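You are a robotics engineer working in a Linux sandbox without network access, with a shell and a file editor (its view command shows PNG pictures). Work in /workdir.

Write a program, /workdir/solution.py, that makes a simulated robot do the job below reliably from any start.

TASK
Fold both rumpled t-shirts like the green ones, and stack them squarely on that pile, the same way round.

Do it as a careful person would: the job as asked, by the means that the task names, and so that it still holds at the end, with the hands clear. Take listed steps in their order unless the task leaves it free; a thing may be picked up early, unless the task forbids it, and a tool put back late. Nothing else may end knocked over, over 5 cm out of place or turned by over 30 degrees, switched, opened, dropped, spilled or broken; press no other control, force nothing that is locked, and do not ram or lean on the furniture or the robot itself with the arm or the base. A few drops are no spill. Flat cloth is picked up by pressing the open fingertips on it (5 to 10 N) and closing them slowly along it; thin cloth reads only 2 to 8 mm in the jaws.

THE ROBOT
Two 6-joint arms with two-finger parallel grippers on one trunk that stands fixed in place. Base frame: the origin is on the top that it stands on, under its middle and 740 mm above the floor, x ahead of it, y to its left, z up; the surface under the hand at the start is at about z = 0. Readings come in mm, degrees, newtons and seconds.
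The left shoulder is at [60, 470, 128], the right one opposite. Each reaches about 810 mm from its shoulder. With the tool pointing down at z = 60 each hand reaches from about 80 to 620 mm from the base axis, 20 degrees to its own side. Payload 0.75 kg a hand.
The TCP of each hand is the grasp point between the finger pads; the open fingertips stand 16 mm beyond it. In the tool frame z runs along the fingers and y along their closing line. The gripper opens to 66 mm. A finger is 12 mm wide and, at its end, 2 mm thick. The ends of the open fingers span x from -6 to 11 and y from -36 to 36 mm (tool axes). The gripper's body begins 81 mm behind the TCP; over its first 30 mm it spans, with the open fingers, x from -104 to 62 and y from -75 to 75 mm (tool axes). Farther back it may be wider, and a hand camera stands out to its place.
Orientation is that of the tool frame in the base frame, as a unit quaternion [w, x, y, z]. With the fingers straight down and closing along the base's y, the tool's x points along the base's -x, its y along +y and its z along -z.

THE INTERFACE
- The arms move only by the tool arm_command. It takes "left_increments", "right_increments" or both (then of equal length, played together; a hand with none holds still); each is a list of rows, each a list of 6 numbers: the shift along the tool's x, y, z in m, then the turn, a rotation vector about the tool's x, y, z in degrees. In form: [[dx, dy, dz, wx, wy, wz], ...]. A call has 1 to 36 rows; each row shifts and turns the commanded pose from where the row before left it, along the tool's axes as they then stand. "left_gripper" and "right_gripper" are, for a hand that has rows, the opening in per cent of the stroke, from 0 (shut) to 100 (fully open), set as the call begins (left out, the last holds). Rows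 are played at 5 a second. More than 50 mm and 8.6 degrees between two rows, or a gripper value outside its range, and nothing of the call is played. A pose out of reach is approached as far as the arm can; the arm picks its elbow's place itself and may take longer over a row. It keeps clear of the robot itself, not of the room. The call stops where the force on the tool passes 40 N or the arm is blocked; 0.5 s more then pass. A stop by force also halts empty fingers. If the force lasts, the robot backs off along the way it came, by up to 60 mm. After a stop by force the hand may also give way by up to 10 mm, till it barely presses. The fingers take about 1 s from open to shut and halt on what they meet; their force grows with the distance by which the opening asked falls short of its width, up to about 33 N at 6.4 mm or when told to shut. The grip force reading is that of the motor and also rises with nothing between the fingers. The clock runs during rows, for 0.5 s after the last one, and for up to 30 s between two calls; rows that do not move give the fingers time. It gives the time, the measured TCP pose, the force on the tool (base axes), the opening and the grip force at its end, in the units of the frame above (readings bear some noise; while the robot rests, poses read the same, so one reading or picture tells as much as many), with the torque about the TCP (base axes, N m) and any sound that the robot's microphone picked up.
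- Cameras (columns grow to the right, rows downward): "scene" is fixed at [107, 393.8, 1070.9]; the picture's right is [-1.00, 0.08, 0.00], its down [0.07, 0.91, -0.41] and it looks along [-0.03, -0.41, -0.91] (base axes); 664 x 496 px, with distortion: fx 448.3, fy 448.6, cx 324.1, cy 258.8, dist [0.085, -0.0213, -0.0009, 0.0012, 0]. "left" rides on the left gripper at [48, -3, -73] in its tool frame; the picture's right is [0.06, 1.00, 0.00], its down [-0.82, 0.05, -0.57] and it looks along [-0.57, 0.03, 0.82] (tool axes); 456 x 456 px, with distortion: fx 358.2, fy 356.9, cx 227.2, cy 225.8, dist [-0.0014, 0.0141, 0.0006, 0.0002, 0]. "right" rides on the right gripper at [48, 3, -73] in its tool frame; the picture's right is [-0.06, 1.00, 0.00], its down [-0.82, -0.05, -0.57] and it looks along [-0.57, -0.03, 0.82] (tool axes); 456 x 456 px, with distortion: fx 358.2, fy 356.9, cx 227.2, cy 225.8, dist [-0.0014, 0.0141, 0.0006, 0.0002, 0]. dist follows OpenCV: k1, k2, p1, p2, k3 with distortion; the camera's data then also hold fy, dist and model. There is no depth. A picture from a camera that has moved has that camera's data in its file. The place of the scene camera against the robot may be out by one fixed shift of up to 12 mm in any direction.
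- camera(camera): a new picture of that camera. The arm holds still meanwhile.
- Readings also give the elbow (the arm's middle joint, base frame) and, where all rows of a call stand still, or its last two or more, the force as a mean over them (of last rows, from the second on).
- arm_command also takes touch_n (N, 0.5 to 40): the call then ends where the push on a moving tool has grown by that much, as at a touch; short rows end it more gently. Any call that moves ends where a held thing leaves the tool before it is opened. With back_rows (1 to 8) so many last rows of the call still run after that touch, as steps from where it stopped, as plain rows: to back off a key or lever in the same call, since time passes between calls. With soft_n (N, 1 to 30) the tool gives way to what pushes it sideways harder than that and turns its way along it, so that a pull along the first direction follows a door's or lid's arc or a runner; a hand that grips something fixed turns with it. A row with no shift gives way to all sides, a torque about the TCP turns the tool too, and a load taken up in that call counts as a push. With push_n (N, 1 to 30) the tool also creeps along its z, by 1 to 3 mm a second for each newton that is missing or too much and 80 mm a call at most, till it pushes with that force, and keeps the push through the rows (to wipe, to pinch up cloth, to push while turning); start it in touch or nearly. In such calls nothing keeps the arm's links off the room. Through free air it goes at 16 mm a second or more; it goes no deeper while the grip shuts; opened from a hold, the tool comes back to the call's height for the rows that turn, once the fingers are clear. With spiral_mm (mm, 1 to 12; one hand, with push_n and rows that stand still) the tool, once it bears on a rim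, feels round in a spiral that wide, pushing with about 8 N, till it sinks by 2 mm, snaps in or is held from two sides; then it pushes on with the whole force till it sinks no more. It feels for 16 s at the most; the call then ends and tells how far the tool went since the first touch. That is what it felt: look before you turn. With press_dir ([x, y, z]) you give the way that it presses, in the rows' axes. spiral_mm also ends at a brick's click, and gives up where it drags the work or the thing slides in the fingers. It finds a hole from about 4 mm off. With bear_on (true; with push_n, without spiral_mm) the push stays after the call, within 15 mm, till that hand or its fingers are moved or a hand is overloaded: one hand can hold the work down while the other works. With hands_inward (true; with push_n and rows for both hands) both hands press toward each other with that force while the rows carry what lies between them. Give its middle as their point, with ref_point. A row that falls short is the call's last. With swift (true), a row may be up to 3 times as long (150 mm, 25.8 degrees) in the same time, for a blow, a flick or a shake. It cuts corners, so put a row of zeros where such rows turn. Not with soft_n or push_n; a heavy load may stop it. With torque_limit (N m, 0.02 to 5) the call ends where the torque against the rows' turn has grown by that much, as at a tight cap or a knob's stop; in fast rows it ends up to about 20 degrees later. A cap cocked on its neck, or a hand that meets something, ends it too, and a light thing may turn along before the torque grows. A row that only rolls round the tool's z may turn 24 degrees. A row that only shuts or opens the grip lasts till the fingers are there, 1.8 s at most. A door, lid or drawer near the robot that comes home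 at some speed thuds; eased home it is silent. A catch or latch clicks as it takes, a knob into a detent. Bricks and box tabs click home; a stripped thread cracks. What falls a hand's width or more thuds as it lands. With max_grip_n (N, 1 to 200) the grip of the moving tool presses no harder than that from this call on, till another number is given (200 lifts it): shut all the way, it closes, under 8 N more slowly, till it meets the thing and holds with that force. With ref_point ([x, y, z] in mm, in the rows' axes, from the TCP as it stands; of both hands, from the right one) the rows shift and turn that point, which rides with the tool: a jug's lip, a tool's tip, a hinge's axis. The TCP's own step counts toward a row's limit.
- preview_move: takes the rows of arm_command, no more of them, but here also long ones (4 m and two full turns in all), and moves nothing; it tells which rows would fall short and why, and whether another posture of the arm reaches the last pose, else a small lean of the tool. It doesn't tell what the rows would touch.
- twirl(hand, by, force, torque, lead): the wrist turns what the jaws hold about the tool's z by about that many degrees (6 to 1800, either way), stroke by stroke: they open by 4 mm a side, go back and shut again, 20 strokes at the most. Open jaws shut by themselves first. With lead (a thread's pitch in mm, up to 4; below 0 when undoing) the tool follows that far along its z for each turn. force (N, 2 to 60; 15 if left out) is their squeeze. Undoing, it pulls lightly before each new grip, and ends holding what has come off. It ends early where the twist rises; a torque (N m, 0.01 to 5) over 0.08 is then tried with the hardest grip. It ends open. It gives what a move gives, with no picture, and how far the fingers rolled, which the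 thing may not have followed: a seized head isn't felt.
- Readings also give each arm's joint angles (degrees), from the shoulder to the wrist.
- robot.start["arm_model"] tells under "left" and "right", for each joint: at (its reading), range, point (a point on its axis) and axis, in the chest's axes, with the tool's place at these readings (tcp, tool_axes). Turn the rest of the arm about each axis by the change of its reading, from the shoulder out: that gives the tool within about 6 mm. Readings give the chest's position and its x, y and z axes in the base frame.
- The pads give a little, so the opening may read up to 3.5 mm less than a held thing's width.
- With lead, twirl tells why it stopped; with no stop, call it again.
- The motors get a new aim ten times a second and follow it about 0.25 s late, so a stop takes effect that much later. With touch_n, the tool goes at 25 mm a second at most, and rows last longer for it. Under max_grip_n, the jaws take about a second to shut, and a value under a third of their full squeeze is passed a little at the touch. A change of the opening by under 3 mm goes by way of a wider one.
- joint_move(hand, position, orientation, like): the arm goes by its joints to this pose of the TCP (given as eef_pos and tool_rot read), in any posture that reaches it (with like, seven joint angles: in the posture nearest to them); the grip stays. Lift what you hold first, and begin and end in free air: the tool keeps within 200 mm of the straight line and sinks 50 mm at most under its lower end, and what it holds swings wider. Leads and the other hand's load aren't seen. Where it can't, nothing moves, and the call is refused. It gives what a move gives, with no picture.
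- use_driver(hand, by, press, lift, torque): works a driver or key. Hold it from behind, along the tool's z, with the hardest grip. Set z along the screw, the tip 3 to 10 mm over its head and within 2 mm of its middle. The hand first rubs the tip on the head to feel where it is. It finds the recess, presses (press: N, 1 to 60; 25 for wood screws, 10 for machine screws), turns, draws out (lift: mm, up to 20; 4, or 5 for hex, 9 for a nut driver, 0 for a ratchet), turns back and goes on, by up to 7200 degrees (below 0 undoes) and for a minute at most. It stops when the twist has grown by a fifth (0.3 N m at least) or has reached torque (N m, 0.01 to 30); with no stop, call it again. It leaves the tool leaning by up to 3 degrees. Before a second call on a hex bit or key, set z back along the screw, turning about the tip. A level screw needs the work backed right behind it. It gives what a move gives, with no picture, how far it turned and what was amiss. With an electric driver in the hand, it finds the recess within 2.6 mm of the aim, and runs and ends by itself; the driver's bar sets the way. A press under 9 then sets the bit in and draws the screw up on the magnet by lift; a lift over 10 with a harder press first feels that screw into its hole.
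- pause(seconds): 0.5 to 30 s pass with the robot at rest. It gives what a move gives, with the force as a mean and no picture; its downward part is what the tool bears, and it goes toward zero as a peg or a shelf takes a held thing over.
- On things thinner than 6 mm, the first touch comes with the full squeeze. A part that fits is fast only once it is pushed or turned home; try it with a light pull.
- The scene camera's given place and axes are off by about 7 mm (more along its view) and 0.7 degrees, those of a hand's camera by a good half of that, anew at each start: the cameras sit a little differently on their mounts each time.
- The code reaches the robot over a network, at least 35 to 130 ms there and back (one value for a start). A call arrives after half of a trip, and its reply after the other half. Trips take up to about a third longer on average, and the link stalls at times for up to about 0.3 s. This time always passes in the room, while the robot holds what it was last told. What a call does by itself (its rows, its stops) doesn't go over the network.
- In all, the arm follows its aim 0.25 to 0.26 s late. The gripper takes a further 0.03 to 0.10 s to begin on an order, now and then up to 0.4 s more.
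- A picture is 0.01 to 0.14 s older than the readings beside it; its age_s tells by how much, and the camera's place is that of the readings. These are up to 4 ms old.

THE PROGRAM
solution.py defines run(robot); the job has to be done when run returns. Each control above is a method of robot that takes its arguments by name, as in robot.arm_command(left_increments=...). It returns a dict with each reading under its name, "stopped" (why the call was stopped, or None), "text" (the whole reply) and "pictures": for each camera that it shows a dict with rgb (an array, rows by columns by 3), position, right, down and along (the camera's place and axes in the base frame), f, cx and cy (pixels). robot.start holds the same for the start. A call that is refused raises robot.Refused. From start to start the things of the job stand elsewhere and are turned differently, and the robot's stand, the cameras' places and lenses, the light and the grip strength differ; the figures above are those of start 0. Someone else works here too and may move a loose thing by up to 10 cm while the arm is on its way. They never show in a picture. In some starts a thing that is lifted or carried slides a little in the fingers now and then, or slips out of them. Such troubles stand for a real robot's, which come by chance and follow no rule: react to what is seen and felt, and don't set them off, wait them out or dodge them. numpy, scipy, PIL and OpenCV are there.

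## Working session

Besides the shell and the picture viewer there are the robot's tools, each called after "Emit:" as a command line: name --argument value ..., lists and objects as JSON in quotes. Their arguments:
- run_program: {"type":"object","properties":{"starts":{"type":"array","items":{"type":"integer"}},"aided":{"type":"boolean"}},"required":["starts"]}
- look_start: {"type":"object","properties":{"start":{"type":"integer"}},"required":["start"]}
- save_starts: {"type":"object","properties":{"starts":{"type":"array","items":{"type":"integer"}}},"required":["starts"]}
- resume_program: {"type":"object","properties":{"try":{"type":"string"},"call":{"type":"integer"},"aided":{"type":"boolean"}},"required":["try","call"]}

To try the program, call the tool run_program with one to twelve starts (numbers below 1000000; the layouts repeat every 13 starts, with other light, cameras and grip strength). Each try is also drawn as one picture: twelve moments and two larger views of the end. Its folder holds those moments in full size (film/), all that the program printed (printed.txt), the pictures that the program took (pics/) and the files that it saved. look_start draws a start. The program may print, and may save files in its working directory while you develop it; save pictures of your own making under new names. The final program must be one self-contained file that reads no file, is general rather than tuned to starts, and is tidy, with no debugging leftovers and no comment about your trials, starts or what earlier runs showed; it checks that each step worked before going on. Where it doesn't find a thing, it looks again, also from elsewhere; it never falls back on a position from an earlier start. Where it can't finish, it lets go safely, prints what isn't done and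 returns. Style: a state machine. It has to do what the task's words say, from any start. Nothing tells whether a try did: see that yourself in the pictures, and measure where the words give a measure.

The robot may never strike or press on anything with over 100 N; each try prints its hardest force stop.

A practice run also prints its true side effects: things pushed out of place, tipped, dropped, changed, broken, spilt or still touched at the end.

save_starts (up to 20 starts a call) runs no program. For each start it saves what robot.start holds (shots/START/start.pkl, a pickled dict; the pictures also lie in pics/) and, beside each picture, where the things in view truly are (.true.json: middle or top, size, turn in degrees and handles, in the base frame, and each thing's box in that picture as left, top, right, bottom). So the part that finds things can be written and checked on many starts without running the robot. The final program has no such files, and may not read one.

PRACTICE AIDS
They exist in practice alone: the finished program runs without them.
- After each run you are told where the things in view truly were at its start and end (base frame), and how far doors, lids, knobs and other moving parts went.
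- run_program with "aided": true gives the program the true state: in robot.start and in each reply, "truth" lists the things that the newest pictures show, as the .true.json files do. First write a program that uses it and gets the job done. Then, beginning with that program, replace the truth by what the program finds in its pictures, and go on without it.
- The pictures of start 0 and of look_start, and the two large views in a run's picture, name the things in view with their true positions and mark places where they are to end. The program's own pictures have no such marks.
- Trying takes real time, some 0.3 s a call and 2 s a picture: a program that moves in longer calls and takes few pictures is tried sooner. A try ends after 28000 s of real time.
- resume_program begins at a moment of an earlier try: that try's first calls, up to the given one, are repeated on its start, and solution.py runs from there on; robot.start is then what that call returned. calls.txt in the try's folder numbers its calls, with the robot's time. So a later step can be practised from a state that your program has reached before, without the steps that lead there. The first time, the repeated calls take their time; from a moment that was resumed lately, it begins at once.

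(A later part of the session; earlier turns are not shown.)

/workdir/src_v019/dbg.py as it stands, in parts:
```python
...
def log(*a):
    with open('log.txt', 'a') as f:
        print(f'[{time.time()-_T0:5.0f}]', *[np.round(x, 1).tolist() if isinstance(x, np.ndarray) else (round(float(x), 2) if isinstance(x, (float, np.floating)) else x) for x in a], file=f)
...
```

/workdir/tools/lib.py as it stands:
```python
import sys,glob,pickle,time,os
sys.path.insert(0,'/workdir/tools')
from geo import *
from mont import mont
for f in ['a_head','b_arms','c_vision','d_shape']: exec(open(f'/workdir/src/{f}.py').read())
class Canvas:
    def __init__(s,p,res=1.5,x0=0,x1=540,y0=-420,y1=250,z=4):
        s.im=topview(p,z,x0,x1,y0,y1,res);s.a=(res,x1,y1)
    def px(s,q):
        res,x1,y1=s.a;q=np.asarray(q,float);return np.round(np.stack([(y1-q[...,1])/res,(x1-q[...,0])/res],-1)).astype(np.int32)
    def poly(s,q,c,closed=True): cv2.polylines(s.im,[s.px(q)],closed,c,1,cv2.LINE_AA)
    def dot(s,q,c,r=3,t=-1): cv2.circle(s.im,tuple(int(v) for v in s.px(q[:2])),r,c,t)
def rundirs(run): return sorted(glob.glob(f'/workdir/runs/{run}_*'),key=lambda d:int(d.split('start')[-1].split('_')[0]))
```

```bash
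cd /workdir; sed -n 262,285p src/f_job.py; cat tools/pk.py; cat tools/raw.py; cat tools/ed.py; cat /tmp/m3.py
```

```text
        self.lay(yaws, span, height, end, MIDDLE, {h: -22 * towards(-SIDE[h] * inward_heading) for h in HANDS})

    def open_out(self):
        """Lays a doubled shirt out again, by its hem if both corners show, or else by what brings them to light."""
        lie = find_lies(self.sight)[0]
        corners = [c for c in corners_of(self.sight) if self.fresh(c[0])]
        self.shirt.opened += 1

        def showing(point):
            near = [c for c in corners if norm(c[0] - lie.place(point)) < 50]
            return min(near, key=lambda c: norm(c[0] - lie.place(point)) + 150 * c[2])[:2] if near else None

        hems, cuffs = [showing(p) for p in both_sides(HEM)], [showing(p) for p in both_sides(CUFF_TOP)]
        log('lie', lie.score, 'hems', [h and h[0].tolist() for h in hems], [h and h[0].tolist() for h in cuffs])
        holds = [(hems, 45, 2 * HEM[1] - 45, 410.0, NEAR_LIMIT), (cuffs, 70, 2 * CUFF_TOP[1] - 70, 340.0, 150.0),
                 ([hems[0], cuffs[0]], 45, 270.0, 400.0, 130.0), ([hems[1], cuffs[1]], 45, 270.0, 400.0, 130.0)]
        for points, *how in holds if lie.score > 0.65 and self.shirt.opened <= 4 else ():
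            if all(points) and norm(points[0][0] - points[1][0]) > 110:
                hold = self.best_hold(points, face_up=points is not hems)
                if hold:
                    self.hold_and_lay(*hold, *how)
                    return self.assess
        return self.unfurl

# pk.py RUN STATE 'slice' size [only]: pictures taken within a state, one row per start
exec(open('/workdir/tools/lib.py').read())
import re
run,state,idx,size=sys.argv[1],sys.argv[2],eval(sys.argv[3]),int(sys.argv[4]);only=eval(sys.argv[5]) if len(sys.argv)>5 else None
C=np.array(eval(os.environ.get('C','300,120,80')),float);R=float(os.environ.get('R',330));ims=[];lab=[]
for d in rundirs(run):
    st=int(d.split('start')[-1].split('_')[0])
    if only and st not in only: continue
    groups=[];on=False
    for l in open(d+'/log.txt'):
        if 'STATE' in l:
            on=l.split()[-1]==state
            if on: groups.append([])
        m=re.search(r'#(\d+) pic (\w+)',l)
        if m and on: groups[-1].append((int(m.group(1)),m.group(2)))
    for g in groups:
        if len(g)<2 and len(idx)>1: continue
        for i in idx:
            if i>=len(g) or -i>len(g): ims.append(np.zeros((size,size,3),np.uint8));lab.append('');continue
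            n,cam=g[i];p=pickle.load(open(f'{d}/rec/{n:03d}_{cam}.pkl','rb'))['pictures'][cam];im=p['rgb'][:,:,::-1].copy()
            if cam=='scene':
                c=project(p,C);r=int(R*p['f']/((C-p['position'])@p['along']));im=cv2.getRectSubPix(im,(2*r,2*r),(float(c[0]),float(c[1])))
            ims.append(cv2.resize(im,(size,size),interpolation=cv2.INTER_CUBIC if im.shape[0]<size else cv2.INTER_AREA));lab.append(f's{st} #{n}{cam[0]}')
mont(ims,'/workdir/pics/m1.png',int(os.environ.get('COLS',len(idx))),1,lab)
# raw.py out cols size run_start:n,n,... ; scene pictures are cropped round the given 3-D point (env C) with half size R
exec(open('/workdir/tools/lib.py').read())
cols,size=int(sys.argv[1]),int(sys.argv[2]);C=np.array(eval(os.environ.get('C','300,120,80')),float);R=float(os.environ.get('R',330));ims=[];lab=[]
for a in sys.argv[3:]:
    d,ns=a.split(':');run,st=d.split('_')
    for n in ns.split(','):
        f=glob.glob(f'/workdir/runs/{run}_start{st}*/rec/{int(n):03d}_*.pkl');f=[x for x in f if x.split('start')[1].split('/')[0].split('_')[0]==st][0];cam=f.split('_')[-1][:-4];p=pickle.load(open(f,'rb'))['pictures'][cam];im=p['rgb'][:,:,::-1].copy()
        if cam=='scene':
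            c=project(p,C);r=int(R*p['f']/((C-p['position'])@p['along']));im=cv2.getRectSubPix(im,(2*r,2*r),(float(c[0]),float(c[1])))
        ims.append(cv2.resize(im,(size,size),interpolation=cv2.INTER_CUBIC));lab.append(f's{st} #{n}')
mont(ims,'/workdir/pics/m1.png',cols,1,lab)
def sub(path, a, b):
    path='/workdir/src/'+path; s=open(path).read(); assert s.count(a)==1,(path,a,s.count(a)); open(path,'w').write(s.replace(a,b))
def between(path, a, b, new):
    path='/workdir/src/'+path; s=open(path).read(); i=s.index(a); j=s.index(b,i) if b else len(s); open(path,'w').write(s[:i]+new+s[j:])
import sys;sys.path.insert(0,'/workdir/tools')
from mock import *
G,r,J,go=setup(7,13)
fs=sorted(glob.glob('/workdir/runs/007_start7/rec/*scene.pkl'));r.load(fs[0])
for s in 'survey measure_pile next_shirt'.split(): go(s)
J.pile.block=G['Block'](G['filled']([np.array([[256,208],[444,208],[444,380],[256,380]])]),180);J.pile.offsets={h:np.zeros(2) for h in ("left","right")};J.pile.top=float(sys.argv[1]) if len(sys.argv)>1 else 36;J.flaw=lambda *a,**k:None;J.pile.top_block=J.pile.block;J.pile.follow=lambda b:0
B=G['Frame']((222,-197),85)
for F in (G['Frame']((440,-47),182),G['Frame']((65,-55),0),B):
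  for up in (0,1):
    r.load(fs[0]);r.draw(F.place(G['PATTERN']),(150,140,40));J.shirt.colour=J.waiting[0].colour;go('assess')
    if up: J.sight.printed[200:220,300:320]=True
    go('spread');os.system('grep "] pinch " log.txt|tail -1')
F=B
r.load(fs[0]);r.draw(F.place(G['PATTERN']),(150,140,40));go('assess');go('fold_side')
r.load(fs[0]);r.draw(F.place(np.maximum(G['PATTERN'],[-9,-88])),(150,140,40));go('fold_side')
S=np.array([[0,90],[365,90],[385,50],[385,-50],[365,-90],[0,-90]])
r.load(fs[0]);r.draw(F.place(S),(150,140,40));go('swing_strip')
r.load(fs[0]);r.draw(J.shirt.frame.place(S-[190,0]),(150,140,40));go('fold_in_half')
r.load(fs[0]);r.draw(J.shirt.frame.place([[-150,88],[42,88],[42,-88],[-150,-88]]),(150,140,40));go('aim_at_pile');go('stack')
J.shirt.colour=G['GREEN'];go('check_stack')
J.setbacks.append((J.stack,G['Setback']('x')));J.arms.stay(['left'],jaws={'left':0});go('recover')
print(len(list(J.hands.hand_views())))
go('finish')
```

```bash
cd /workdir; awk '/#41[5-9]|#42[0-9]|#43[0-9]|#44[0-9]/,/XXXX/' runs/019_start53/log.txt | cut -c1-220 | head -120
```

```text
[ 3747]    #415 pic right
[ 3747] aim right [-0.2, -17.4] [7.8, -5.4] 0.98 [263.7, 198.7, 88.7, 1.7, 39.2, -1.2]
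[ 3747] STATE stack
[ 3750]    #416 t=584.8 l n=12 p=[378.7, 473.4, 213.2] F=[-3.2, 0.0, -1.1] o=65.4 ff=0.0 swift=True 
[ 3750]    #416 t=584.8 r n=12 p=[376.5, -468.0, 201.8] F=[2.9, 0.9, 0.9] o=66.0 ff=0.1 swift=True 
[ 3750]    resync left [3.2, -3.7, 2.8, -0.6, -0.2, -0.3]
[ 3750]    resync right [5.4, -2.1, 14.2, -0.1, -0.3, 0.2]
[ 3751]    #417 pic scene
[ 3752] look 32508.0 0.0
[ 3752] packet [293.9, -108.8] -159.43 [189.8, 174.6] 10.32 0.97 None
[ 3752] pinch {'left': [230.0, -25.0, 22.0, 21.0, 11.0, 0.0], 'right': [279.0, -181.0, 22.0, 21.0, 6.0, 9.0]} 34.51
[ 3755]    #418 t=588.3 l n=12 p=[232.3, -18.9, 61.9] F=[0.3, -0.8, 1.9] o=44.4 ff=0.1 swift=True left_gripper=68 right_gripper=68 
[ 3755]    #418 t=588.3 r n=12 p=[286.3, -182.4, 69.0] F=[1.0, 0.4, 0.9] o=45.0 ff=0.1 swift=True left_gripper=68 right_gripper=68 
[ 3756]    #419 pic scene
[ 3757]    #420 pic left
[ 3758] match left [231.6, -22.3] guess [3.2, 27.9] got [3.2, 27.9] 0.99
[ 3759]    #421 pic right
[ 3759] match right [283.6, -180.3] guess [-0.3, 11.7] got [-2.3, 7.7] 1.0
[ 3762]    #422 t=590.1 l n=3 p=[231.8, -20.7, 30.7] F=[0.2, 0.3, 1.3] o=44.4 ff=0.0  
[ 3762]    #422 t=590.1 r n=3 p=[278.6, -188.4, 33.3] F=[0.5, 0.3, 1.9] o=45.0 ff=0.1  
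[ 3788]    #423 t=592.1 l n=7 p=[232.4, -23.4, 17.2] F=[-2.1, 5.5, 10.8] o=45.0 ff=1.1 push_n=5 
[ 3788]    #423 t=592.1 r n=7 p=[281.0, -185.6, 18.6] F=[-0.5, -0.3, 1.5] o=45.0 ff=0.1 push_n=5 
[ 3806]    #424 t=593.3 r n=3 p=[281.0, -185.4, 18.1] F=[-1.9, -4.8, 13.5] o=45.3 ff=0.8 push_n=5 
[ 3806] contact left miss [-1.4, 2.0] z -2.8 F 11.5
[ 3806] contact right miss [-0.9, -1.9] z -1.89 F 13.5
[ 3808]    #425 pic left
[ 3810]    #426 pic right
[ 3828]    #427 t=594.6 l n=6 p=[236.3, -34.6, 21.1] F=[-1.5, 4.2, 1.4] o=3.6 ff=33.1 left_gripper=0 right_gripper=0 STOP stopped in row 3 (right hand): the force on the tool passed its limit at 40 N (the readings are fr
[ 3828]    #427 t=594.6 r n=6 p=[279.9, -183.0, 18.1] F=[1.8, 4.0, 2.2] o=41.1 ff=0.1 left_gripper=0 right_gripper=0 STOP stopped in row 3 (right hand): the force on the tool passed its limit at 40 N (the readings are fr
[ 3828]       text: stops so far: 1, the hardest at 40 N
[ 3851]    #428 t=596.6 l n=7 p=[236.9, -40.0, 17.6] F=[0.6, -4.1, 3.4] o=3.6 ff=33.4 left_gripper=0 right_gripper=0 
[ 3851]    #428 t=596.6 r n=7 p=[276.3, -175.8, 22.7] F=[0.6, 0.4, 1.2] o=3.3 ff=32.7 left_gripper=0 right_gripper=0 
[ 3851]       text: stops so far: 1, the hardest at 40 N
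[ 3851] pinched left miss [1.0, 0.7] 2.83 3.6
[ 3851] pinched right miss [-2.5, 6.4] 8.04 3.3
[ 3853]    #429 pic left
[ 3855]    #430 pic right
[ 3891]    #431 t=599.4 l n=10 p=[313.0, -9.8, 286.5] F=[-3.3, 5.1, -3.6] o=3.6 ff=33.4  
[ 3891]    #431 t=599.4 r n=10 p=[349.0, -145.7, 284.4] F=[-3.3, -2.5, -2.3] o=3.0 ff=33.7  
[ 3891]       text: stops so far: 1, the hardest at 40 N
[ 3936]    #432 t=602.8 l n=14 p=[358.2, 365.7, 285.2] F=[3.6, -0.6, 2.0] o=3.3 ff=33.0  
[ 3936]    #432 t=602.8 r n=14 p=[357.8, 234.6, 264.9] F=[-4.6, -6.0, -1.7] o=3.3 ff=32.9  
[ 3936]       text: stops so far: 1, the hardest at 40 N
[ 3936]    traced {'left': [-3, 1, -1, 0, 0, 0], 'right': [-2, 1, 8, 0, -61, 0]}
[ 3939]    #433 pic scene
[ 3967]    #434 t=604.3 l n=4 p=[403.9, 367.1, 256.0] F=[-2.5, 0.9, -2.5] o=3.3 ff=32.7  
[ 3967]    #434 t=604.3 r n=4 p=[403.3, 224.2, 246.0] F=[-4.2, -6.6, -0.8] o=3.3 ff=32.9  
[ 3967]       text: stops so far: 1, the hardest at 40 N
[ 3967]    traced {'left': [7, 1, 1, 0, 0, 0], 'right': [7, 13, 0, 0, -62, 0]}
[ 3990]    #435 t=605.5 l n=3 p=[398.7, 368.2, 194.1] F=[4.2, 0.0, 0.3] o=3.3 ff=32.5  
[ 3990]    #435 t=605.5 r n=3 p=[396.1, 234.5, 190.5] F=[-0.3, -2.0, 0.9] o=3.3 ff=32.9  
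[ 3990]       text: stops so far: 1, the hardest at 40 N
[ 3990]    traced {'left': [-6, -1, 1, 0, 0, 0], 'right': [-4, 3, -6, 0, -58, 0]}
[ 4009]    #436 t=606.7 l n=3 p=[347.1, 365.8, 162.4] F=[3.6, -0.3, -0.4] o=3.3 ff=32.7  
[ 4009]    #436 t=606.7 r n=3 p=[347.3, 237.8, 126.6] F=[3.1, 9.0, -1.4] o=3.3 ff=32.6  
[ 4009]       text: stops so far: 1, the hardest at 40 N
[ 4009]    traced {'left': [1, 1, -2, 0, 0, 0], 'right': [2, -1, 26, 0, -48, 0]}
[ 4030]    #437 t=607.9 l n=3 p=[313.5, 366.2, 128.1] F=[3.6, -0.3, 0.8] o=3.3 ff=33.2  
[ 4030]    #437 t=607.9 r n=3 p=[316.0, 237.1, 120.0] F=[3.0, 8.7, -1.1] o=3.0 ff=33.3  
[ 4030]       text: stops so far: 1, the hardest at 40 N
[ 4030]    traced {'left': [0, -1, -2, 0, 0, 0], 'right': [0, -1, -1, 0, -42, 0]}
[ 4049]    #438 t=608.8 l n=1 p=[306.6, 365.2, 108.8] F=[0.7, 0.0, 1.0] o=3.3 ff=32.9  
[ 4049]    #438 t=608.8 r n=1 p=[311.2, 235.4, 114.5] F=[1.7, 4.2, 0.0] o=3.0 ff=32.7  
[ 4049]       text: stops so far: 1, the hardest at 40 N
[ 4049]    traced {'left': [0, 0, -3, 0, -1, 0], 'right': [-2, 1, -15, 1, -40, 0]}
[ 4067]    #439 t=609.6 l n=1 p=[306.8, 364.9, 98.6] F=[0.9, 0.1, 1.2] o=3.3 ff=32.9  
[ 4067]    #439 t=609.6 r n=1 p=[309.0, 235.4, 105.3] F=[-0.1, 0.6, 1.8] o=3.0 ff=32.8  
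[ 4067]       text: stops so far: 1, the hardest at 40 N
[ 4067]    traced {'left': [0, 1, 0, 0, 0, 0], 'right': [0, 1, -13, 0, -39, 0]}
[ 4071]    #440 pic scene
[ 4092]    #441 t=610.5 r n=1 p=[308.6, 234.3, 102.4] F=[-1.3, -6.6, 1.4] o=26.1 ff=0.1 right_gripper=39 
[ 4092]       text: stops so far: 1, the hardest at 40 N
[ 4113]    #442 t=611.5 r n=2 p=[304.6, 221.0, 98.4] F=[2.1, 8.4, -1.5] o=26.1 ff=0.0  
[ 4113]       text: stops so far: 1, the hardest at 40 N
[ 4113]    traced {'right': [5, -3, 18, -1, 2, 0]}
[ 4137]    #443 t=612.5 r n=2 p=[310.3, 201.3, 122.5] F=[2.5, 7.9, -0.9] o=26.1 ff=0.1  
[ 4137]       text: stops so far: 1, the hardest at 40 N
[ 4137]    traced {'right': [-1, -1, -1, 0, 0, 0]}
[ 4159]    #444 t=613.5 r n=2 p=[309.9, 195.4, 192.2] F=[-0.4, 1.7, -1.4] o=26.1 ff=0.0  
[ 4159]       text: stops so far: 1, the hardest at 40 N
[ 4184]    #445 t=614.8 l n=1 p=[306.3, 364.4, 97.8] F=[2.0, 0.5, 0.2] o=26.4 ff=0.0 left_gripper=39 
[ 4184]       text: stops so far: 1, the hardest at 40 N
[ 4197]    #446 t=615.6 l n=1 p=[307.1, 381.3, 100.9] F=[2.5, -0.8, 0.1] o=26.4 ff=0.0  
[ 4197]       text: stops so far: 1, the hardest at 40 N
[ 4197]    traced {'left': [-2, 1, 1, 0, 0, 0]}
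[ 4210]    #447 t=616.4 l n=1 p=[304.1, 401.1, 104.3] F=[3.3, -0.3, 0.0] o=26.4 ff=0.1  
[ 4210]       text: stops so far: 1, the hardest at 40 N
[ 4210]    traced {'left': [0, -1, 0, 0, 0, 0]}
[ 4227]    #448 t=617.4 l n=2 p=[300.8, 410.5, 174.6] F=[-0.4, -0.4, -2.2] o=26.4 ff=0.2  
[ 4227]       text: stops so far: 1, the hardest at 40 N
[ 4228] STATE check_stack
[ 4233]    #449 t=620.4 r n=12 p=[386.2, -472.3, 208.5] F=[3.5, 1.0, 0.7] o=26.1 ff=0.0 swift=True 
[ 4233]       text: stops so far: 1, the hardest at 40 N
[ 4233]    resync right [-4.0, 2.0, 7.5, -0.0, 0.6, -0.2]
[ 4235]    #450 t=622.8 l n=6 p=[307.1, 309.4, 314.4] F=[-2.3, 2.0, -3.5] o=66.0 ff=0.0 swift=True left_gripper=100 
[ 4235]       text: stops so far: 1, the hardest at 40 N
[ 4237]    #451 pic left
[ 4239]    #452 t=624.4 l n=4 p=[321.3, 320.9, 314.3] F=[-3.1, 2.1, -1.3] o=66.0 ff=0.1 swift=True left_gripper=100 
[ 4239]       text: stops so far: 1, the hardest at 40 N
[ 4240]    #453 pic left
[ 4240] stacked [-13.9, -8.6] 15.83 [183.1, 175.0] 10.47 0.95 [[22.2, 21.6], [1.2, -8.1]] None
[ 4240] STATE next_shirt
[ 4240] STATE finish
[ 4242]    #454 t=626.3 l n=5 p=[384.5, 467.1, 210.4] F=[4.0, -0.1, 0.6] o=66.0 ff=0.1 swift=True 
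[ 4242]       text: stops so far: 1, the hardest at 40 N
[ 4242]    resync left [-2.2, 2.9, 5.6, 0.2, 1.1, 0.9]
[ 4243]    #455 pic scene
```

```bash
cd /workdir; python3 tools/pk.py 019 stack '[0,-6,-5,-4,-3,-2,-1]' 280 '(53,58,59)'
```

```text
(no output)
```

View /workdir/pics/m1.png

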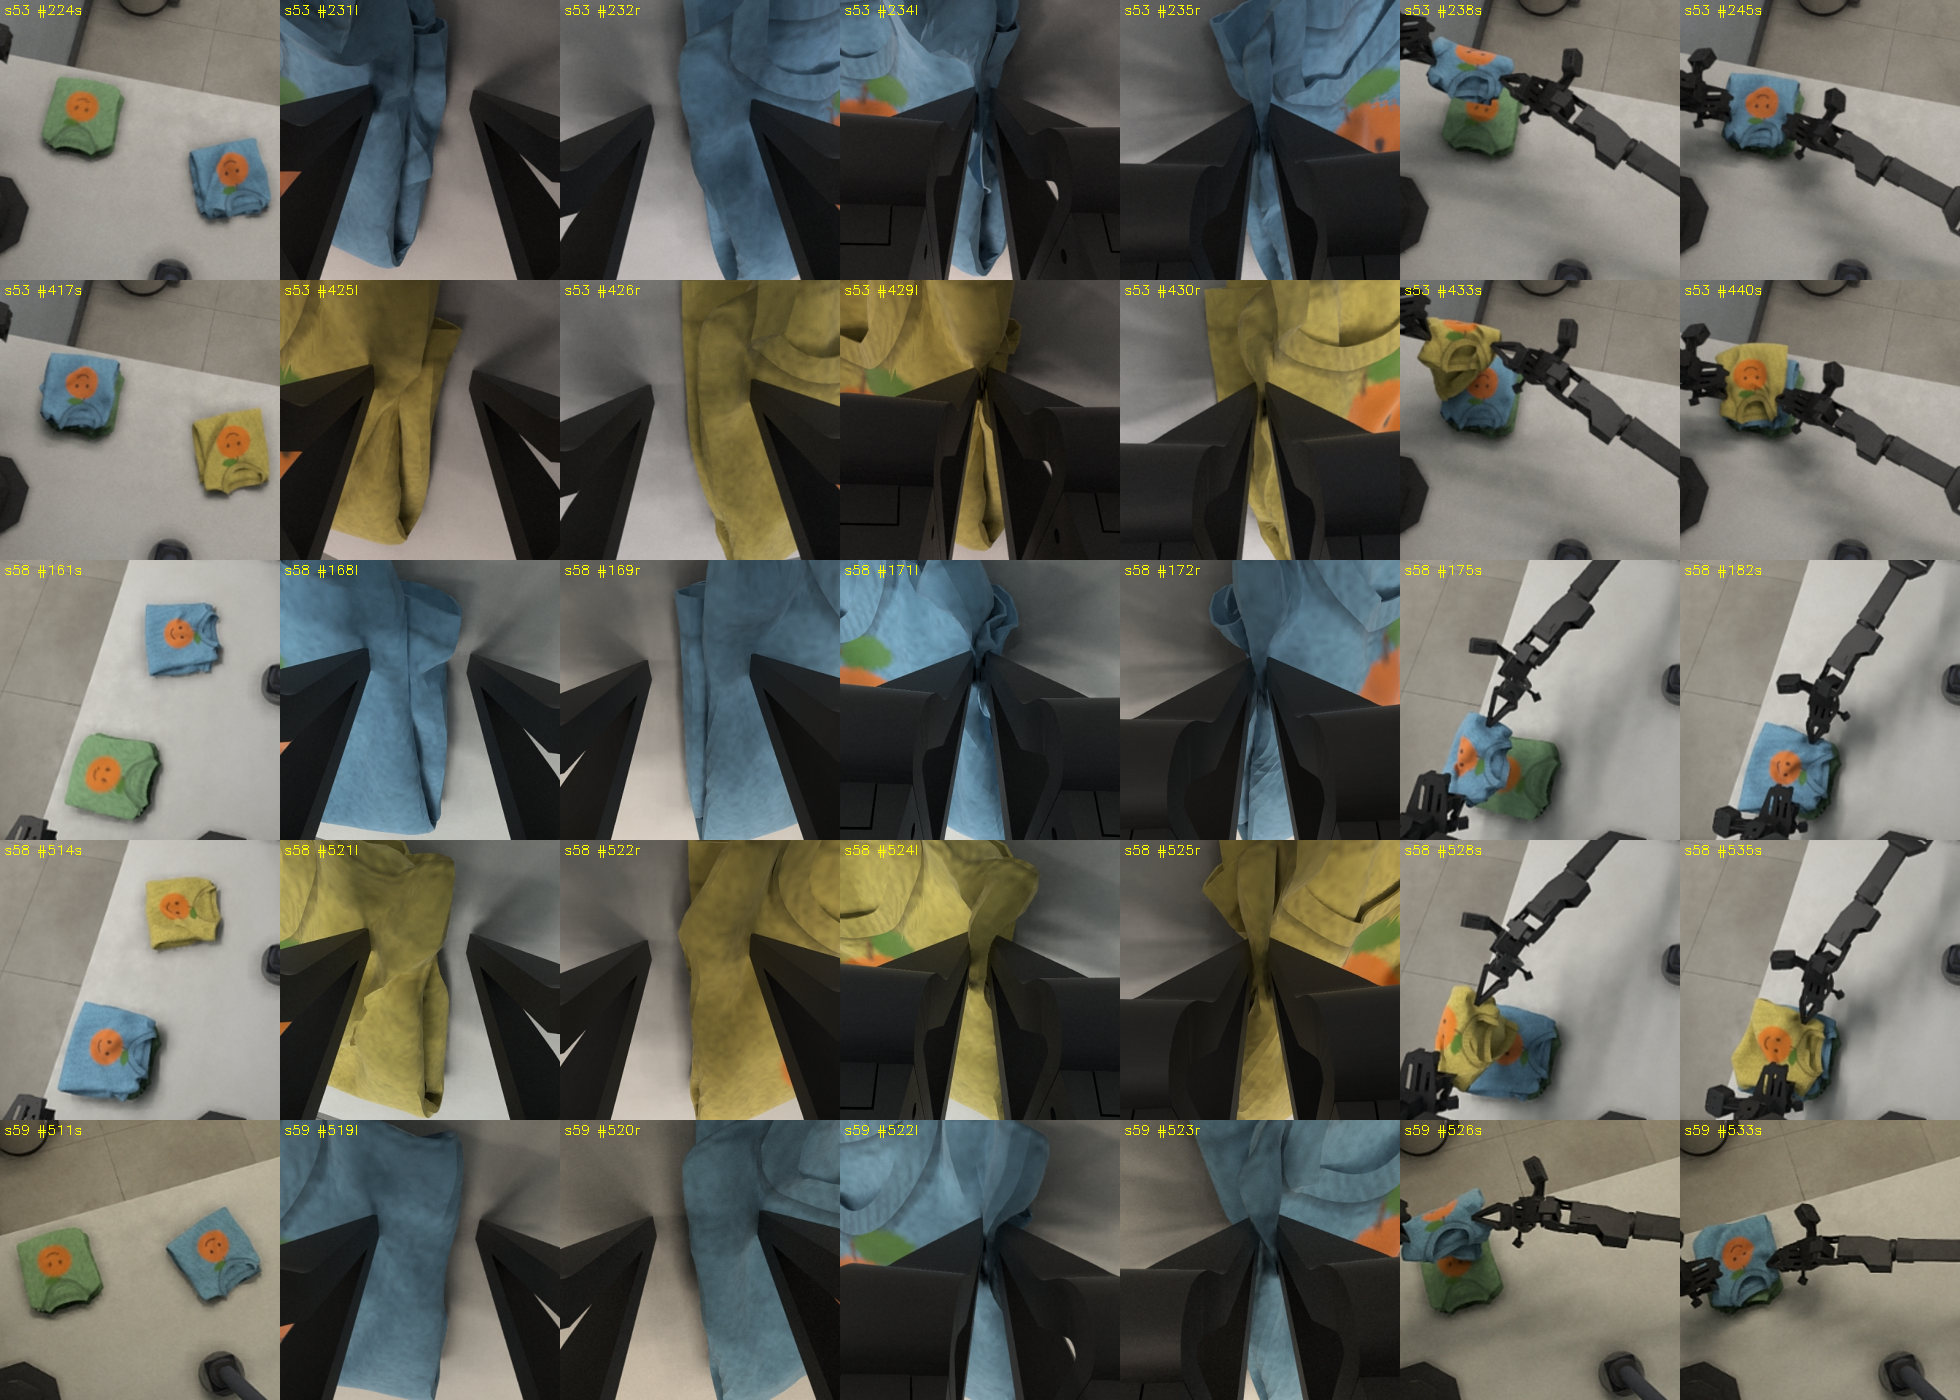

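```bash
cd /workdir; cat > tools/stk3.py <<'E'
import sys,glob,re
for run in sys.argv[1:]:
  for d in sorted(glob.glob(f'/workdir/runs/{run}_start*')):
    on=False;out=[]
    for l in open(d+'/log.txt'):
        if 'STATE' in l:
            if on and out: print(d.split('/')[-1],' '.join(out))
            on=l.split()[-1]=='stack';out=[];k=0
        if not on: continue
        t=l.split('] ',1)[1].split()
        if t[0]=='packet': out.append('sz '+' '.join(t[4:6]))
        if t[0]=='contact': out.append(f'| c{t[1][0]} z{t[6]} F{t[8]}')
        if t[0]=='pinched': out.append(f'| p{t[1][0]} z{t[5]} o{t[6]}');k=1
        if 'STOP' in l: out.append('STOP')
        m=re.search(r' ([lr]) n=.* o=([\d.]+)',l)
        if m and 0<k<5: out.append(m.group(1)+m.group(2));k+=1
E
python3 tools/stk3.py 014 016 019; cat tools/stk2.py
```

```text
014_start25 sz [178.6, 157.6] | cl z-3.46 F12.93 | cr z1.66 F13.0 | pl z-1.98 o6.1 | pr z7.7 o7.9 l5.9 r6.7 l5.8 r6.5
014_start27 sz [187.2, 161.6] | cl z-3.05 F12.77 | cr z-1.65 F12.91 | pl z-1.82 o6.0 | pr z3.24 o3.2 l6.0 r3.2 l6.0 r3.2
014_start29 sz [185.0, 168.6] | cl z2.06 F13.21 | cr z0.58 F12.94 | pl z6.84 o4.8 | pr z6.36 o5.4 l4.4 r5.1 l4.4 r4.9
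014_start30 sz [183.8, 169.2] | cl z-0.05 F12.9 | cr z3.14 F12.75 | pl z5.94 o5.8 | pr z9.99 o6.0 l5.2 r5.5 l5.2 r5.5
014_start32 sz [182.9, 182.9] | cl z2.17 F13.19 | cr z-0.55 F12.89 | pl z9.05 o6.2 | pr z4.63 o5.0 l5.9 r5.0 l5.9 r4.7
014_start33 sz [195.6, 167.0] | cl z3.86 F13.18 | cr z-2.45 F12.73 | pl z10.49 o4.9 | pr z1.23 o3.0 l4.9 r3.0 l4.9 r3.0
014_start34 sz [195.7, 169.4] | cl z0.23 F12.82 | cr z1.65 F12.82 | pl z5.87 o4.0 | pr z6.99 o3.2 l4.0 r3.2 l4.0 r3.2
016_start36 sz [185.2, 180.6] | cl z3.49 F9.5 | cr z0.19 F9.2 | pl z6.55 o5.9 | pr z5.19 o3.9 l5.5 r3.9 l5.5 r3.9
016_start36 sz [186.4, 166.3] | cl z3.92 F12.5 | cr z0.2 F12.7 | pl z7.78 o5.9 | pr z4.82 o5.5 l5.9 r5.5 l5.9 r5.5
016_start37 sz [185.4, 179.4] | cl z1.7 F6.8 | cr z-0.67 F13.1 STOP STOP
016_start37 sz [187.3, 173.1] | cl z2.1 F6.9 | cr z-0.69 F7.1 | pl z8.45 o8.8 | pr z3.72 o6.2 l7.8 r6.0 l7.8 r6.0
016_start38 sz [183.1, 171.7] | cl z-3.13 F12.5 | cr z3.12 F5.7 | pl z-2.77 o6.1 | pr z9.26 o5.0 l5.8 r5.0 l5.8 r4.6
016_start39 sz [181.6, 190.3] | cl z6.41 F8.6 | cr z-0.9 F10.5 | pl z11.16 o3.6 | pr z3.37 o6.0 l3.4 r6.0 l3.4 r5.7
016_start40 sz [183.4, 166.0] | cl z-2.68 F12.5 | cr z-1.8 F5.1 | pl z-1.37 o7.0 | pr z1.31 o6.0 l6.5 r6.0 l6.3 r5.8
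016_start40 sz [182.1, 180.3]
016_start41 sz [192.9, 171.6] | cl z1.0 F11.4 | cr z5.02 F10.4 | pl z5.56 o5.9 | pr z11.35 o7.0 l5.3 r6.4 l5.3 r6.2
016_start41 sz [184.0, 172.8] | cl z1.01 F9.8 | cr z2.4 F11.3 | pl z7.09 o6.2 | pr z9.26 o5.3 l5.9 r5.0 l5.9 r4.8
016_start42 sz [181.2, 179.8]
016_start42 sz [182.7, 180.9]
016_start43 sz [184.3, 191.0] | cl z0.01 F10.5 | cr z3.02 F5.5 | pl z6.12 o4.8 | pr z10.23 o5.8 l4.8 r5.8 l4.5 r5.4
016_start44 sz [189.2, 176.9]
016_start44 sz [173.9, 186.6]
016_start45 sz [182.6, 184.8] | cl z4.21 F6.2 | cr z-0.59 F10.7 | pl z10.79 o3.8 | pr z2.65 o3.0 l3.8 r3.0 l3.8 r3.0
016_start46 sz [197.1, 187.9] | cl z4.79 F5.2 | cr z-3.68 F18.2 STOP STOP
016_start47 sz [177.8, 168.2]
019_start49 sz [192.5, 198.2] | cl z3.42 F9.4 | cr z0.2 F7.6 | pl z7.86 o5.3 | pr z3.83 o3.7 l5.1 r3.6 l5.1 r3.6
019_start49 sz [184.5, 172.2] | cl z3.71 F9.2 | cr z0.31 F12.2 | pl z7.03 o6.5 | pr z4.46 o5.6 l6.0 r5.4 l6.0 r5.3
019_start51 sz [182.5, 170.3] | cl z-3.21 F11.6 | cr z1.79 F7.4 | pl z-2.57 o5.3 | pr z7.12 o6.1 l5.1 r5.9 l5.1 r5.7
019_start51 sz [189.8, 170.2] | cl z-3.3 F11.7 | cr z1.69 F12.3 | pl z-2.37 o4.8 | pr z6.8 o5.9 l4.6 r5.7 l4.6 r5.5
019_start52 sz [192.9, 180.7] | cl z6.9 F6.0 | cr z-0.99 F9.7 | pl z13.6 o4.7 | pr z3.13 o6.0 l4.7 r5.7 l4.7 r5.7
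019_start52 sz [191.2, 187.7] | cl z7.12 F9.7 | cr z-1.0 F9.2 | pl z12.69 o4.4 | pr z2.84 o5.2 l4.2 r5.2 l4.2 r4.7
019_start53 sz [181.7, 177.3] | cl z-2.6 F9.6 | cr z-2.0 F7.2 | pl z2.1 o5.7 | pr z1.33 o3.9 l5.4 r3.9 l5.4 r3.9
019_start53 sz [189.8, 174.6] | cl z-2.8 F11.5 | cr z-1.89 F13.5 STOP STOP | pl z2.83 o3.6 | pr z8.04 o3.3 l3.6 r3.0 l3.3 r3.3
019_start55 sz [189.7, 176.4] | cl z1.98 F10.0 | cr z0.72 F8.1 | pl z5.31 o4.5 | pr z7.01 o7.0 l4.3 r6.3 l4.3 r6.1
019_start55 sz [184.1, 193.5] | cl z2.22 F10.5 | cr z2.8 F3.4 | pl z5.68 o6.0 | pr z7.66 o5.2 l5.7 r5.1 l5.5 r5.0
019_start57 sz [189.0, 173.4] | cl z-4.1 F12.4 | cr z0.52 F17.3 | pl z-1.19 o5.2 | pr z5.53 o5.5 l4.9 r5.1 l4.9 r4.9
019_start58 sz [183.2, 195.4] | cl z1.9 F11.1 | cr z-0.82 F11.3 | pl z8.55 o5.1 | pr z2.43 o5.4 l5.0 r5.1 l5.0 r5.1
019_start58 sz [185.8, 192.7] | cl z5.34 F6.0 | cr z-0.79 F14.3 | pl z12.24 o4.8 | pr z3.03 o5.0 l4.5 r4.8 l4.5 r4.5
019_start59 sz [185.8, 185.8] | cl z4.8 F6.1 | cr z-3.89 F13.4 | pl z11.29 o3.4 | pr z-1.6 o5.0 l3.3 r4.8 l3.3 r4.6
import pickle,glob,re,sys,numpy as np
for d in sorted(glob.glob(f'/workdir/runs/{sys.argv[1]}_*')):
    pics=[]
    for l in open(d+'/log.txt'):
        m=re.search(r'#(\d+) pic (\w+)',l)
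        if m: pics.append((int(m[1]),m[2]))
        if '] aim' in l or '] half' in l: print('     ',l[8:].strip()[:100])
        if '] stacked' in l or '] packet' in l:
            n,c=pics[-1];t=pickle.load(open(f'{d}/rec/{n:03d}_{c}.pkl','rb')).get('truth',[])
            print(d[-7:],n,l[8:].strip())
            t=[x for x in t if 'corners' in x and (x['centre'][1]>200 and x['centre'][2]>30 if 'stacked' in l else abs(x['centre'][1])<200)]
            if not t: continue
            x=max(t,key=lambda x:x['centre'][2]);a=np.radians(float(re.findall(r'-?\d+\.?\d*',l[8:])[2])) if 'packet' in l else np.pi
            R=np.array([[np.cos(a),np.sin(a)],[-np.sin(a),np.cos(a)]]);o=np.array(x['centre'][:2])
            f=lambda p:np.r_[(R@(np.array(p[:2])-o)).round(),p[2]].astype(int).tolist()
            print('         TRUE',x['name'][:6],np.round(x['centre']).astype(int).tolist(),'top',x['top_z'],'hem',f(x['own_corners'][0]),f(x['own_corners'][1]),'neck',f(x['neck']),'open',x['lies_open'])
```

```bash
cd /workdir; for r in 016 019; do for d in runs/${r}_start*; do grep -E "\] (other side|strip|packet|stacked|pile \[)" $d/log.txt | cut -c9-190 | sed "s/^/${d##*start} /" | sed -e 's/\.[0-9]*//g' | awk '$2=="pile"{print $1,$2,$6,$7;next} $2=="strip"{k++; if(k%2==0)print;next} {print}' ; done; done
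```

```text
36 pile [189, 171]
36 other side [78, 85, 88, 95]
36 strip [228, -111] 15 [381, 169] 10 0 [[86, 85, 84, 82, 86], [-86, -85, -84, -83, -84]]
36 packet [287, -116] -165 [185, 180] 7 0 None
36 stacked [11, 12] 2 [184, 180] 12 0 None
36 other side [74, 79, 82, 91]
36 strip [231, -110] 15 [379, 161] 16 0 [[76, 80, 83, 82, 80], [-83, -79, -78, -78, -86]]
36 packet [272, -84] -157 [186, 166] 7 0 None
36 stacked [1, -5] -1 [177, 164] 10 0 None
37 pile [188, 172]
37 other side [83, 85, 88, 92]
37 strip [233, -116] 16 [377, 178] 10 0 [[87, 90, 88, 87, 90], [-89, -88, -88, -87, -91]]
37 packet [279, -96] -165 [185, 179] 9 0 None
37 packet [279, -101] -163 [187, 173] 10 0 None
37 stacked [1, 5] -5 [187, 184] 14 0 is not folded square
38 pile [185, 168]
38 other side [76, 84, 86, 89]
38 strip [229, -109] 16 [382, 167] 12 0 [[85, 84, 83, 83, 82], [-82, -87, -84, -82, -80]]
38 packet [260, -85] -158 [183, 171] 9 0 None
38 stacked [12, -1] 3 [176, 176] 11 0 None
39 pile [186, 171]
39 other side [90, 87, 81, 77]
39 strip [235, -112] 16 [374, 177] 12 0 [[87, 90, 89, 88, 80], [-91, -90, -88, -87, -86]]
39 packet [287, -102] -167 [181, 190] 4 0 None
39 stacked [-6, 14] 2 [179, 193] 10 0 does not lie squarely on the pile
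39 other side [79, 85, 84, 85]
40 pile [187, 171]
40 other side [82, 82, 77, 72]
40 strip [230, -112] 16 [377, 156] 12 0 [[79, 80, 79, 77, 75], [-80, -79, -78, -77, -75]]
40 packet [274, -87] -159 [183, 166] 6 0 None
40 stacked [6, 20] 5 [186, 168] 5 0 does not lie squarely on the pile
40 other side [75, 74, 73, 74]
40 strip [241, -6] 84 [368, 167] 12 0 [[70, 86, 89, 81, 77], [-86, -84, -84, -81, -83]]
40 packet [275, -102] -159 [182, 180] 5 0 does not show its front in the middle
41 pile [188, 171]
41 other side [70, 84, 87, 87]
41 strip [234, -113] 16 [380, 165] 11 0 [[83, 83, 84, 81, 81], [-79, -85, -83, -82, -81]]
41 packet [286, -104] -169 [192, 171] 4 0 None
41 stacked [7, -3] -2 [182, 182] 12 0 None
41 other side [67, 84, 88, 95]
41 strip [232, -112] 15 [377, 172] 11 0 [[77, 84, 86, 87, 88], [-81, -84, -87, -87, -90]]
41 packet [290, -79] -165 [184, 172] 4 0 None
41 stacked [3, -12] -1 [173, 177] 9 0 is not the size of the green ones
42 pile [187, 173]
42 other side [83, 94, 96, 97]
42 strip [229, -115] 14 [379, 179] 10 0 [[89, 90, 89, 88, 90], [-85, -90, -90, -90, -88]]
42 packet [282, -106] -163 [181, 179] 8 0 does not show its front in the middle
42 other side [87, 94, 95, 92]
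42 strip [229, -112] 14 [376, 175] 10 0 [[86, 88, 88, 86, 87], [-85, -88, -90, -88, -83]]
42 packet [286, -100] -166 [182, 180] 8 0 does not show its front in the middle
42 other side [69, 79, 81, 88]
43 pile [187, 172]
43 other side [90, 95, 93, 93]
43 strip [230, -116] 16 [382, 176] 11 0 [[91, 89, 88, 87, 82], [-92, -91, -88, -85, -85]]
43 packet [280, -93] -164 [184, 191] 4 0 None
43 stacked [6, 15] 2 [186, 184] 8 0 None
44 pile [187, 167]
44 other side [90, 83, 78, 72]
44 strip [242, -108] 16 [376, 163] 13 0 [[88, 86, 81, 76, 68], [-93, -86, -80, -75, -72]]
44 packet [289, -117] -168 [189, 176] 4 0 does not show its front in the middle
44 other side [88, 91, 91, 87]
44 strip [236, -111] 18 [374, 176] 8 0 [[89, 91, 91, 86, 82], [-90, -91, -89, -84, -83]]
44 packet [301, -83] -159 [173, 186] 7 0 does not show its front in the middle
45 pile [188, 171]
45 other side [84, 87, 87, 87]
45 strip [226, -113] 16 [375, 178] 14 0 [[88, 92, 91, 89, 85], [-92, -90, -88, -88, -85]]
45 packet [279, -101] -164 [182, 184] 4 0 None
45 stacked [-8, 5] 3 [176, 185] 11 0 None
46 pile [188, 172]
46 other side [85, 94, 97, 100]
46 strip [233, -117] 15 [387, 175] 13 0 [[83, 88, 87, 88, 88], [-88, -88, -85, -84, -95]]
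46 packet [286, -112] -168 [197, 187] 5 0 None
47 pile [186, 168]
47 other side [71, 78, 84, 95]
47 strip [233, -115] 15 [376, 162] 10 0 [[73, 78, 82, 82, 82], [-78, -80, -78, -80, -85]]
47 packet [281, -92] -161 [177, 168] 8 0 does not show its front in the middle
48 pile [187, 172]
49 pile [187, 172]
49 other side [84, 87, 93, 88]
49 strip [236, -98] 16 [379, 181] 11 0 [[87, 94, 93, 88, 80], [-94, -91, -92, -84, -91]]
49 packet [278, -92] -169 [192, 198] 9 0 None
49 stacked [1, 3] 0 [181, 204] 15 0 [[-4, 14], [2, 23]] is not the size of the green ones
49 other side [79, 90, 101, 111]
49 strip [234, -97] 16 [383, 168] 12 0 [[80, 82, 83, 86, 88], [-78, -82, -84, -88, -87]]
49 packet [281, -81] -165 [184, 172] 6 0 None
49 stacked [11, -2] -0 [177, 181] 12 0 [[-16, 7], [11, 3]] None
50 pile [186, 172]
51 pile [185, 167]
51 other side [83, 85, 86, 84]
51 strip [222, -110] 17 [377, 161] 9 0 [[85, 82, 79, 79, 77], [-83, -82, -80, -79, -73]]
51 packet [256, -103] -156 [182, 170] 8 0 None
51 stacked [7, -4] 3 [177, 178] 13 0 [[-10, 11], [10, 4]] None
51 other side [83, 83, 82, 82]
51 strip [221, -112] 15 [376, 158] 10 0 [[87, 81, 79, 76, 77], [-86, -82, -78, -76, -75]]
51 packet [249, -105] -157 [189, 170] 8 0 None
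51 stacked [-0, -16] 2 [181, 165] 16 0 [[-1, 19], [7, -17]] None
52 pile [188, 172]
52 other side [88, 89, 89, 91]
52 strip [238, -112] 17 [373, 177] 11 0 [[88, 90, 88, 89, 88], [-89, -89, -88, -88, -88]]
52 packet [283, -98] -163 [192, 180] 13 0 None
52 stacked [7, 11] -0 [189, 185] 13 0 [[-6, -4], [11, 19]] None
52 other side [83, 86, 85, 85]
52 strip [237, -111] 17 [372, 178] 11 0 [[86, 91, 90, 89, 84], [-88, -90, -90, -86, -88]]
52 packet [280, -106] -160 [191, 187] 14 0 None
52 stacked [2, 11] -0 [180, 191] 11 0 [[-5, -1], [4, 21]] None
53 pile [186, 171]
53 other side [74, 79, 80, 81]
53 strip [227, -135] 15 [380, 168] 14 0 [[78, 85, 83, 84, 86], [-82, -83, -83, -85, -85]]
53 packet [271, -107] -156 [181, 177] 6 0 None
53 stacked [-0, -0] 5 [181, 180] 12 0 [[-0, 10], [0, 10]] None
53 other side [83, 88, 86, 91]
53 strip [228, -134] 16 [382, 169] 12 0 [[80, 84, 84, 85, 86], [-83, -86, -84, -83, -87]]
53 packet [293, -108] -159 [189, 174] 10 0 None
53 stacked [-13, -8] 15 [183, 175] 10 0 [[22, 21], [1, -8]] None
54 pile [189, 173]
55 pile [189, 172]
55 other side [80, 86, 85, 84]
55 strip [221, -108] 16 [379, 175] 11 0 [[88, 87, 87, 88, 87], [-85, -89, -88, -86, -88]]
55 packet [265, -91] -164 [189, 176] 8 0 None
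55 stacked [8, 7] -4 [185, 175] 12 0 [[-6, -4], [9, 13]] None
55 other side [68, 90, 89, 87]
55 strip [223, -107] 15 [377, 174] 10 0 [[86, 88, 88, 86, 84], [-79, -92, -89, -86, -87]]
55 packet [278, -100] -160 [184, 193] 7 0 None
55 stacked [9, 2] -6 [177, 198] 16 0 [[-10, 14], [8, 18]] None
56 pile [187, 172]
57 pile [187, 167]
57 other side [77, 81, 89, 93]
57 strip [241, -128] 17 [382, 161] 12 0 [[80, 81, 79, 80, 80], [-82, -81, -81, -79, -82]]
57 packet [287, -140] -168 [189, 173] 4 0 None
57 stacked [2, -1] 3 [178, 178] 8 0 [[-7, 9], [1, 7]] None
58 pile [188, 171]
58 other side [78, 84, 83, 84]
58 strip [206, -104] 17 [372, 185] 8 0 [[92, 96, 94, 90, 88], [-92, -96, -92, -90, -89]]
58 packet [256, -77] -163 [183, 195] 7 0 None
58 stacked [-1, 6] 1 [185, 198] 10 0 [[1, 9], [0, 20]] None
58 other side [67, 78, 82, 88]
58 strip [203, -108] 16 [377, 184] 12 0 [[79, 88, 94, 95, 93], [-81, -89, -92, -93, -92]]
58 packet [257, -98] -160 [185, 192] 5 0 None
58 stacked [-12, 7] -3 [185, 187] 13 0 [[13, 5], [-10, 22]] None
59 pile [187, 172]
59 other side [73, 88, 94, 102]
59 strip [229, -95] 15 [379, 177] 11 0 [[71, 83, 88, 93, 94], [-82, -89, -88, -89, -94]]
59 packet [276, -68] -163 [185, 185] 6 0 None
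59 stacked [-11, 7] -0 [193, 191] 15 0 [[17, 4], [-2, 21]] None
```

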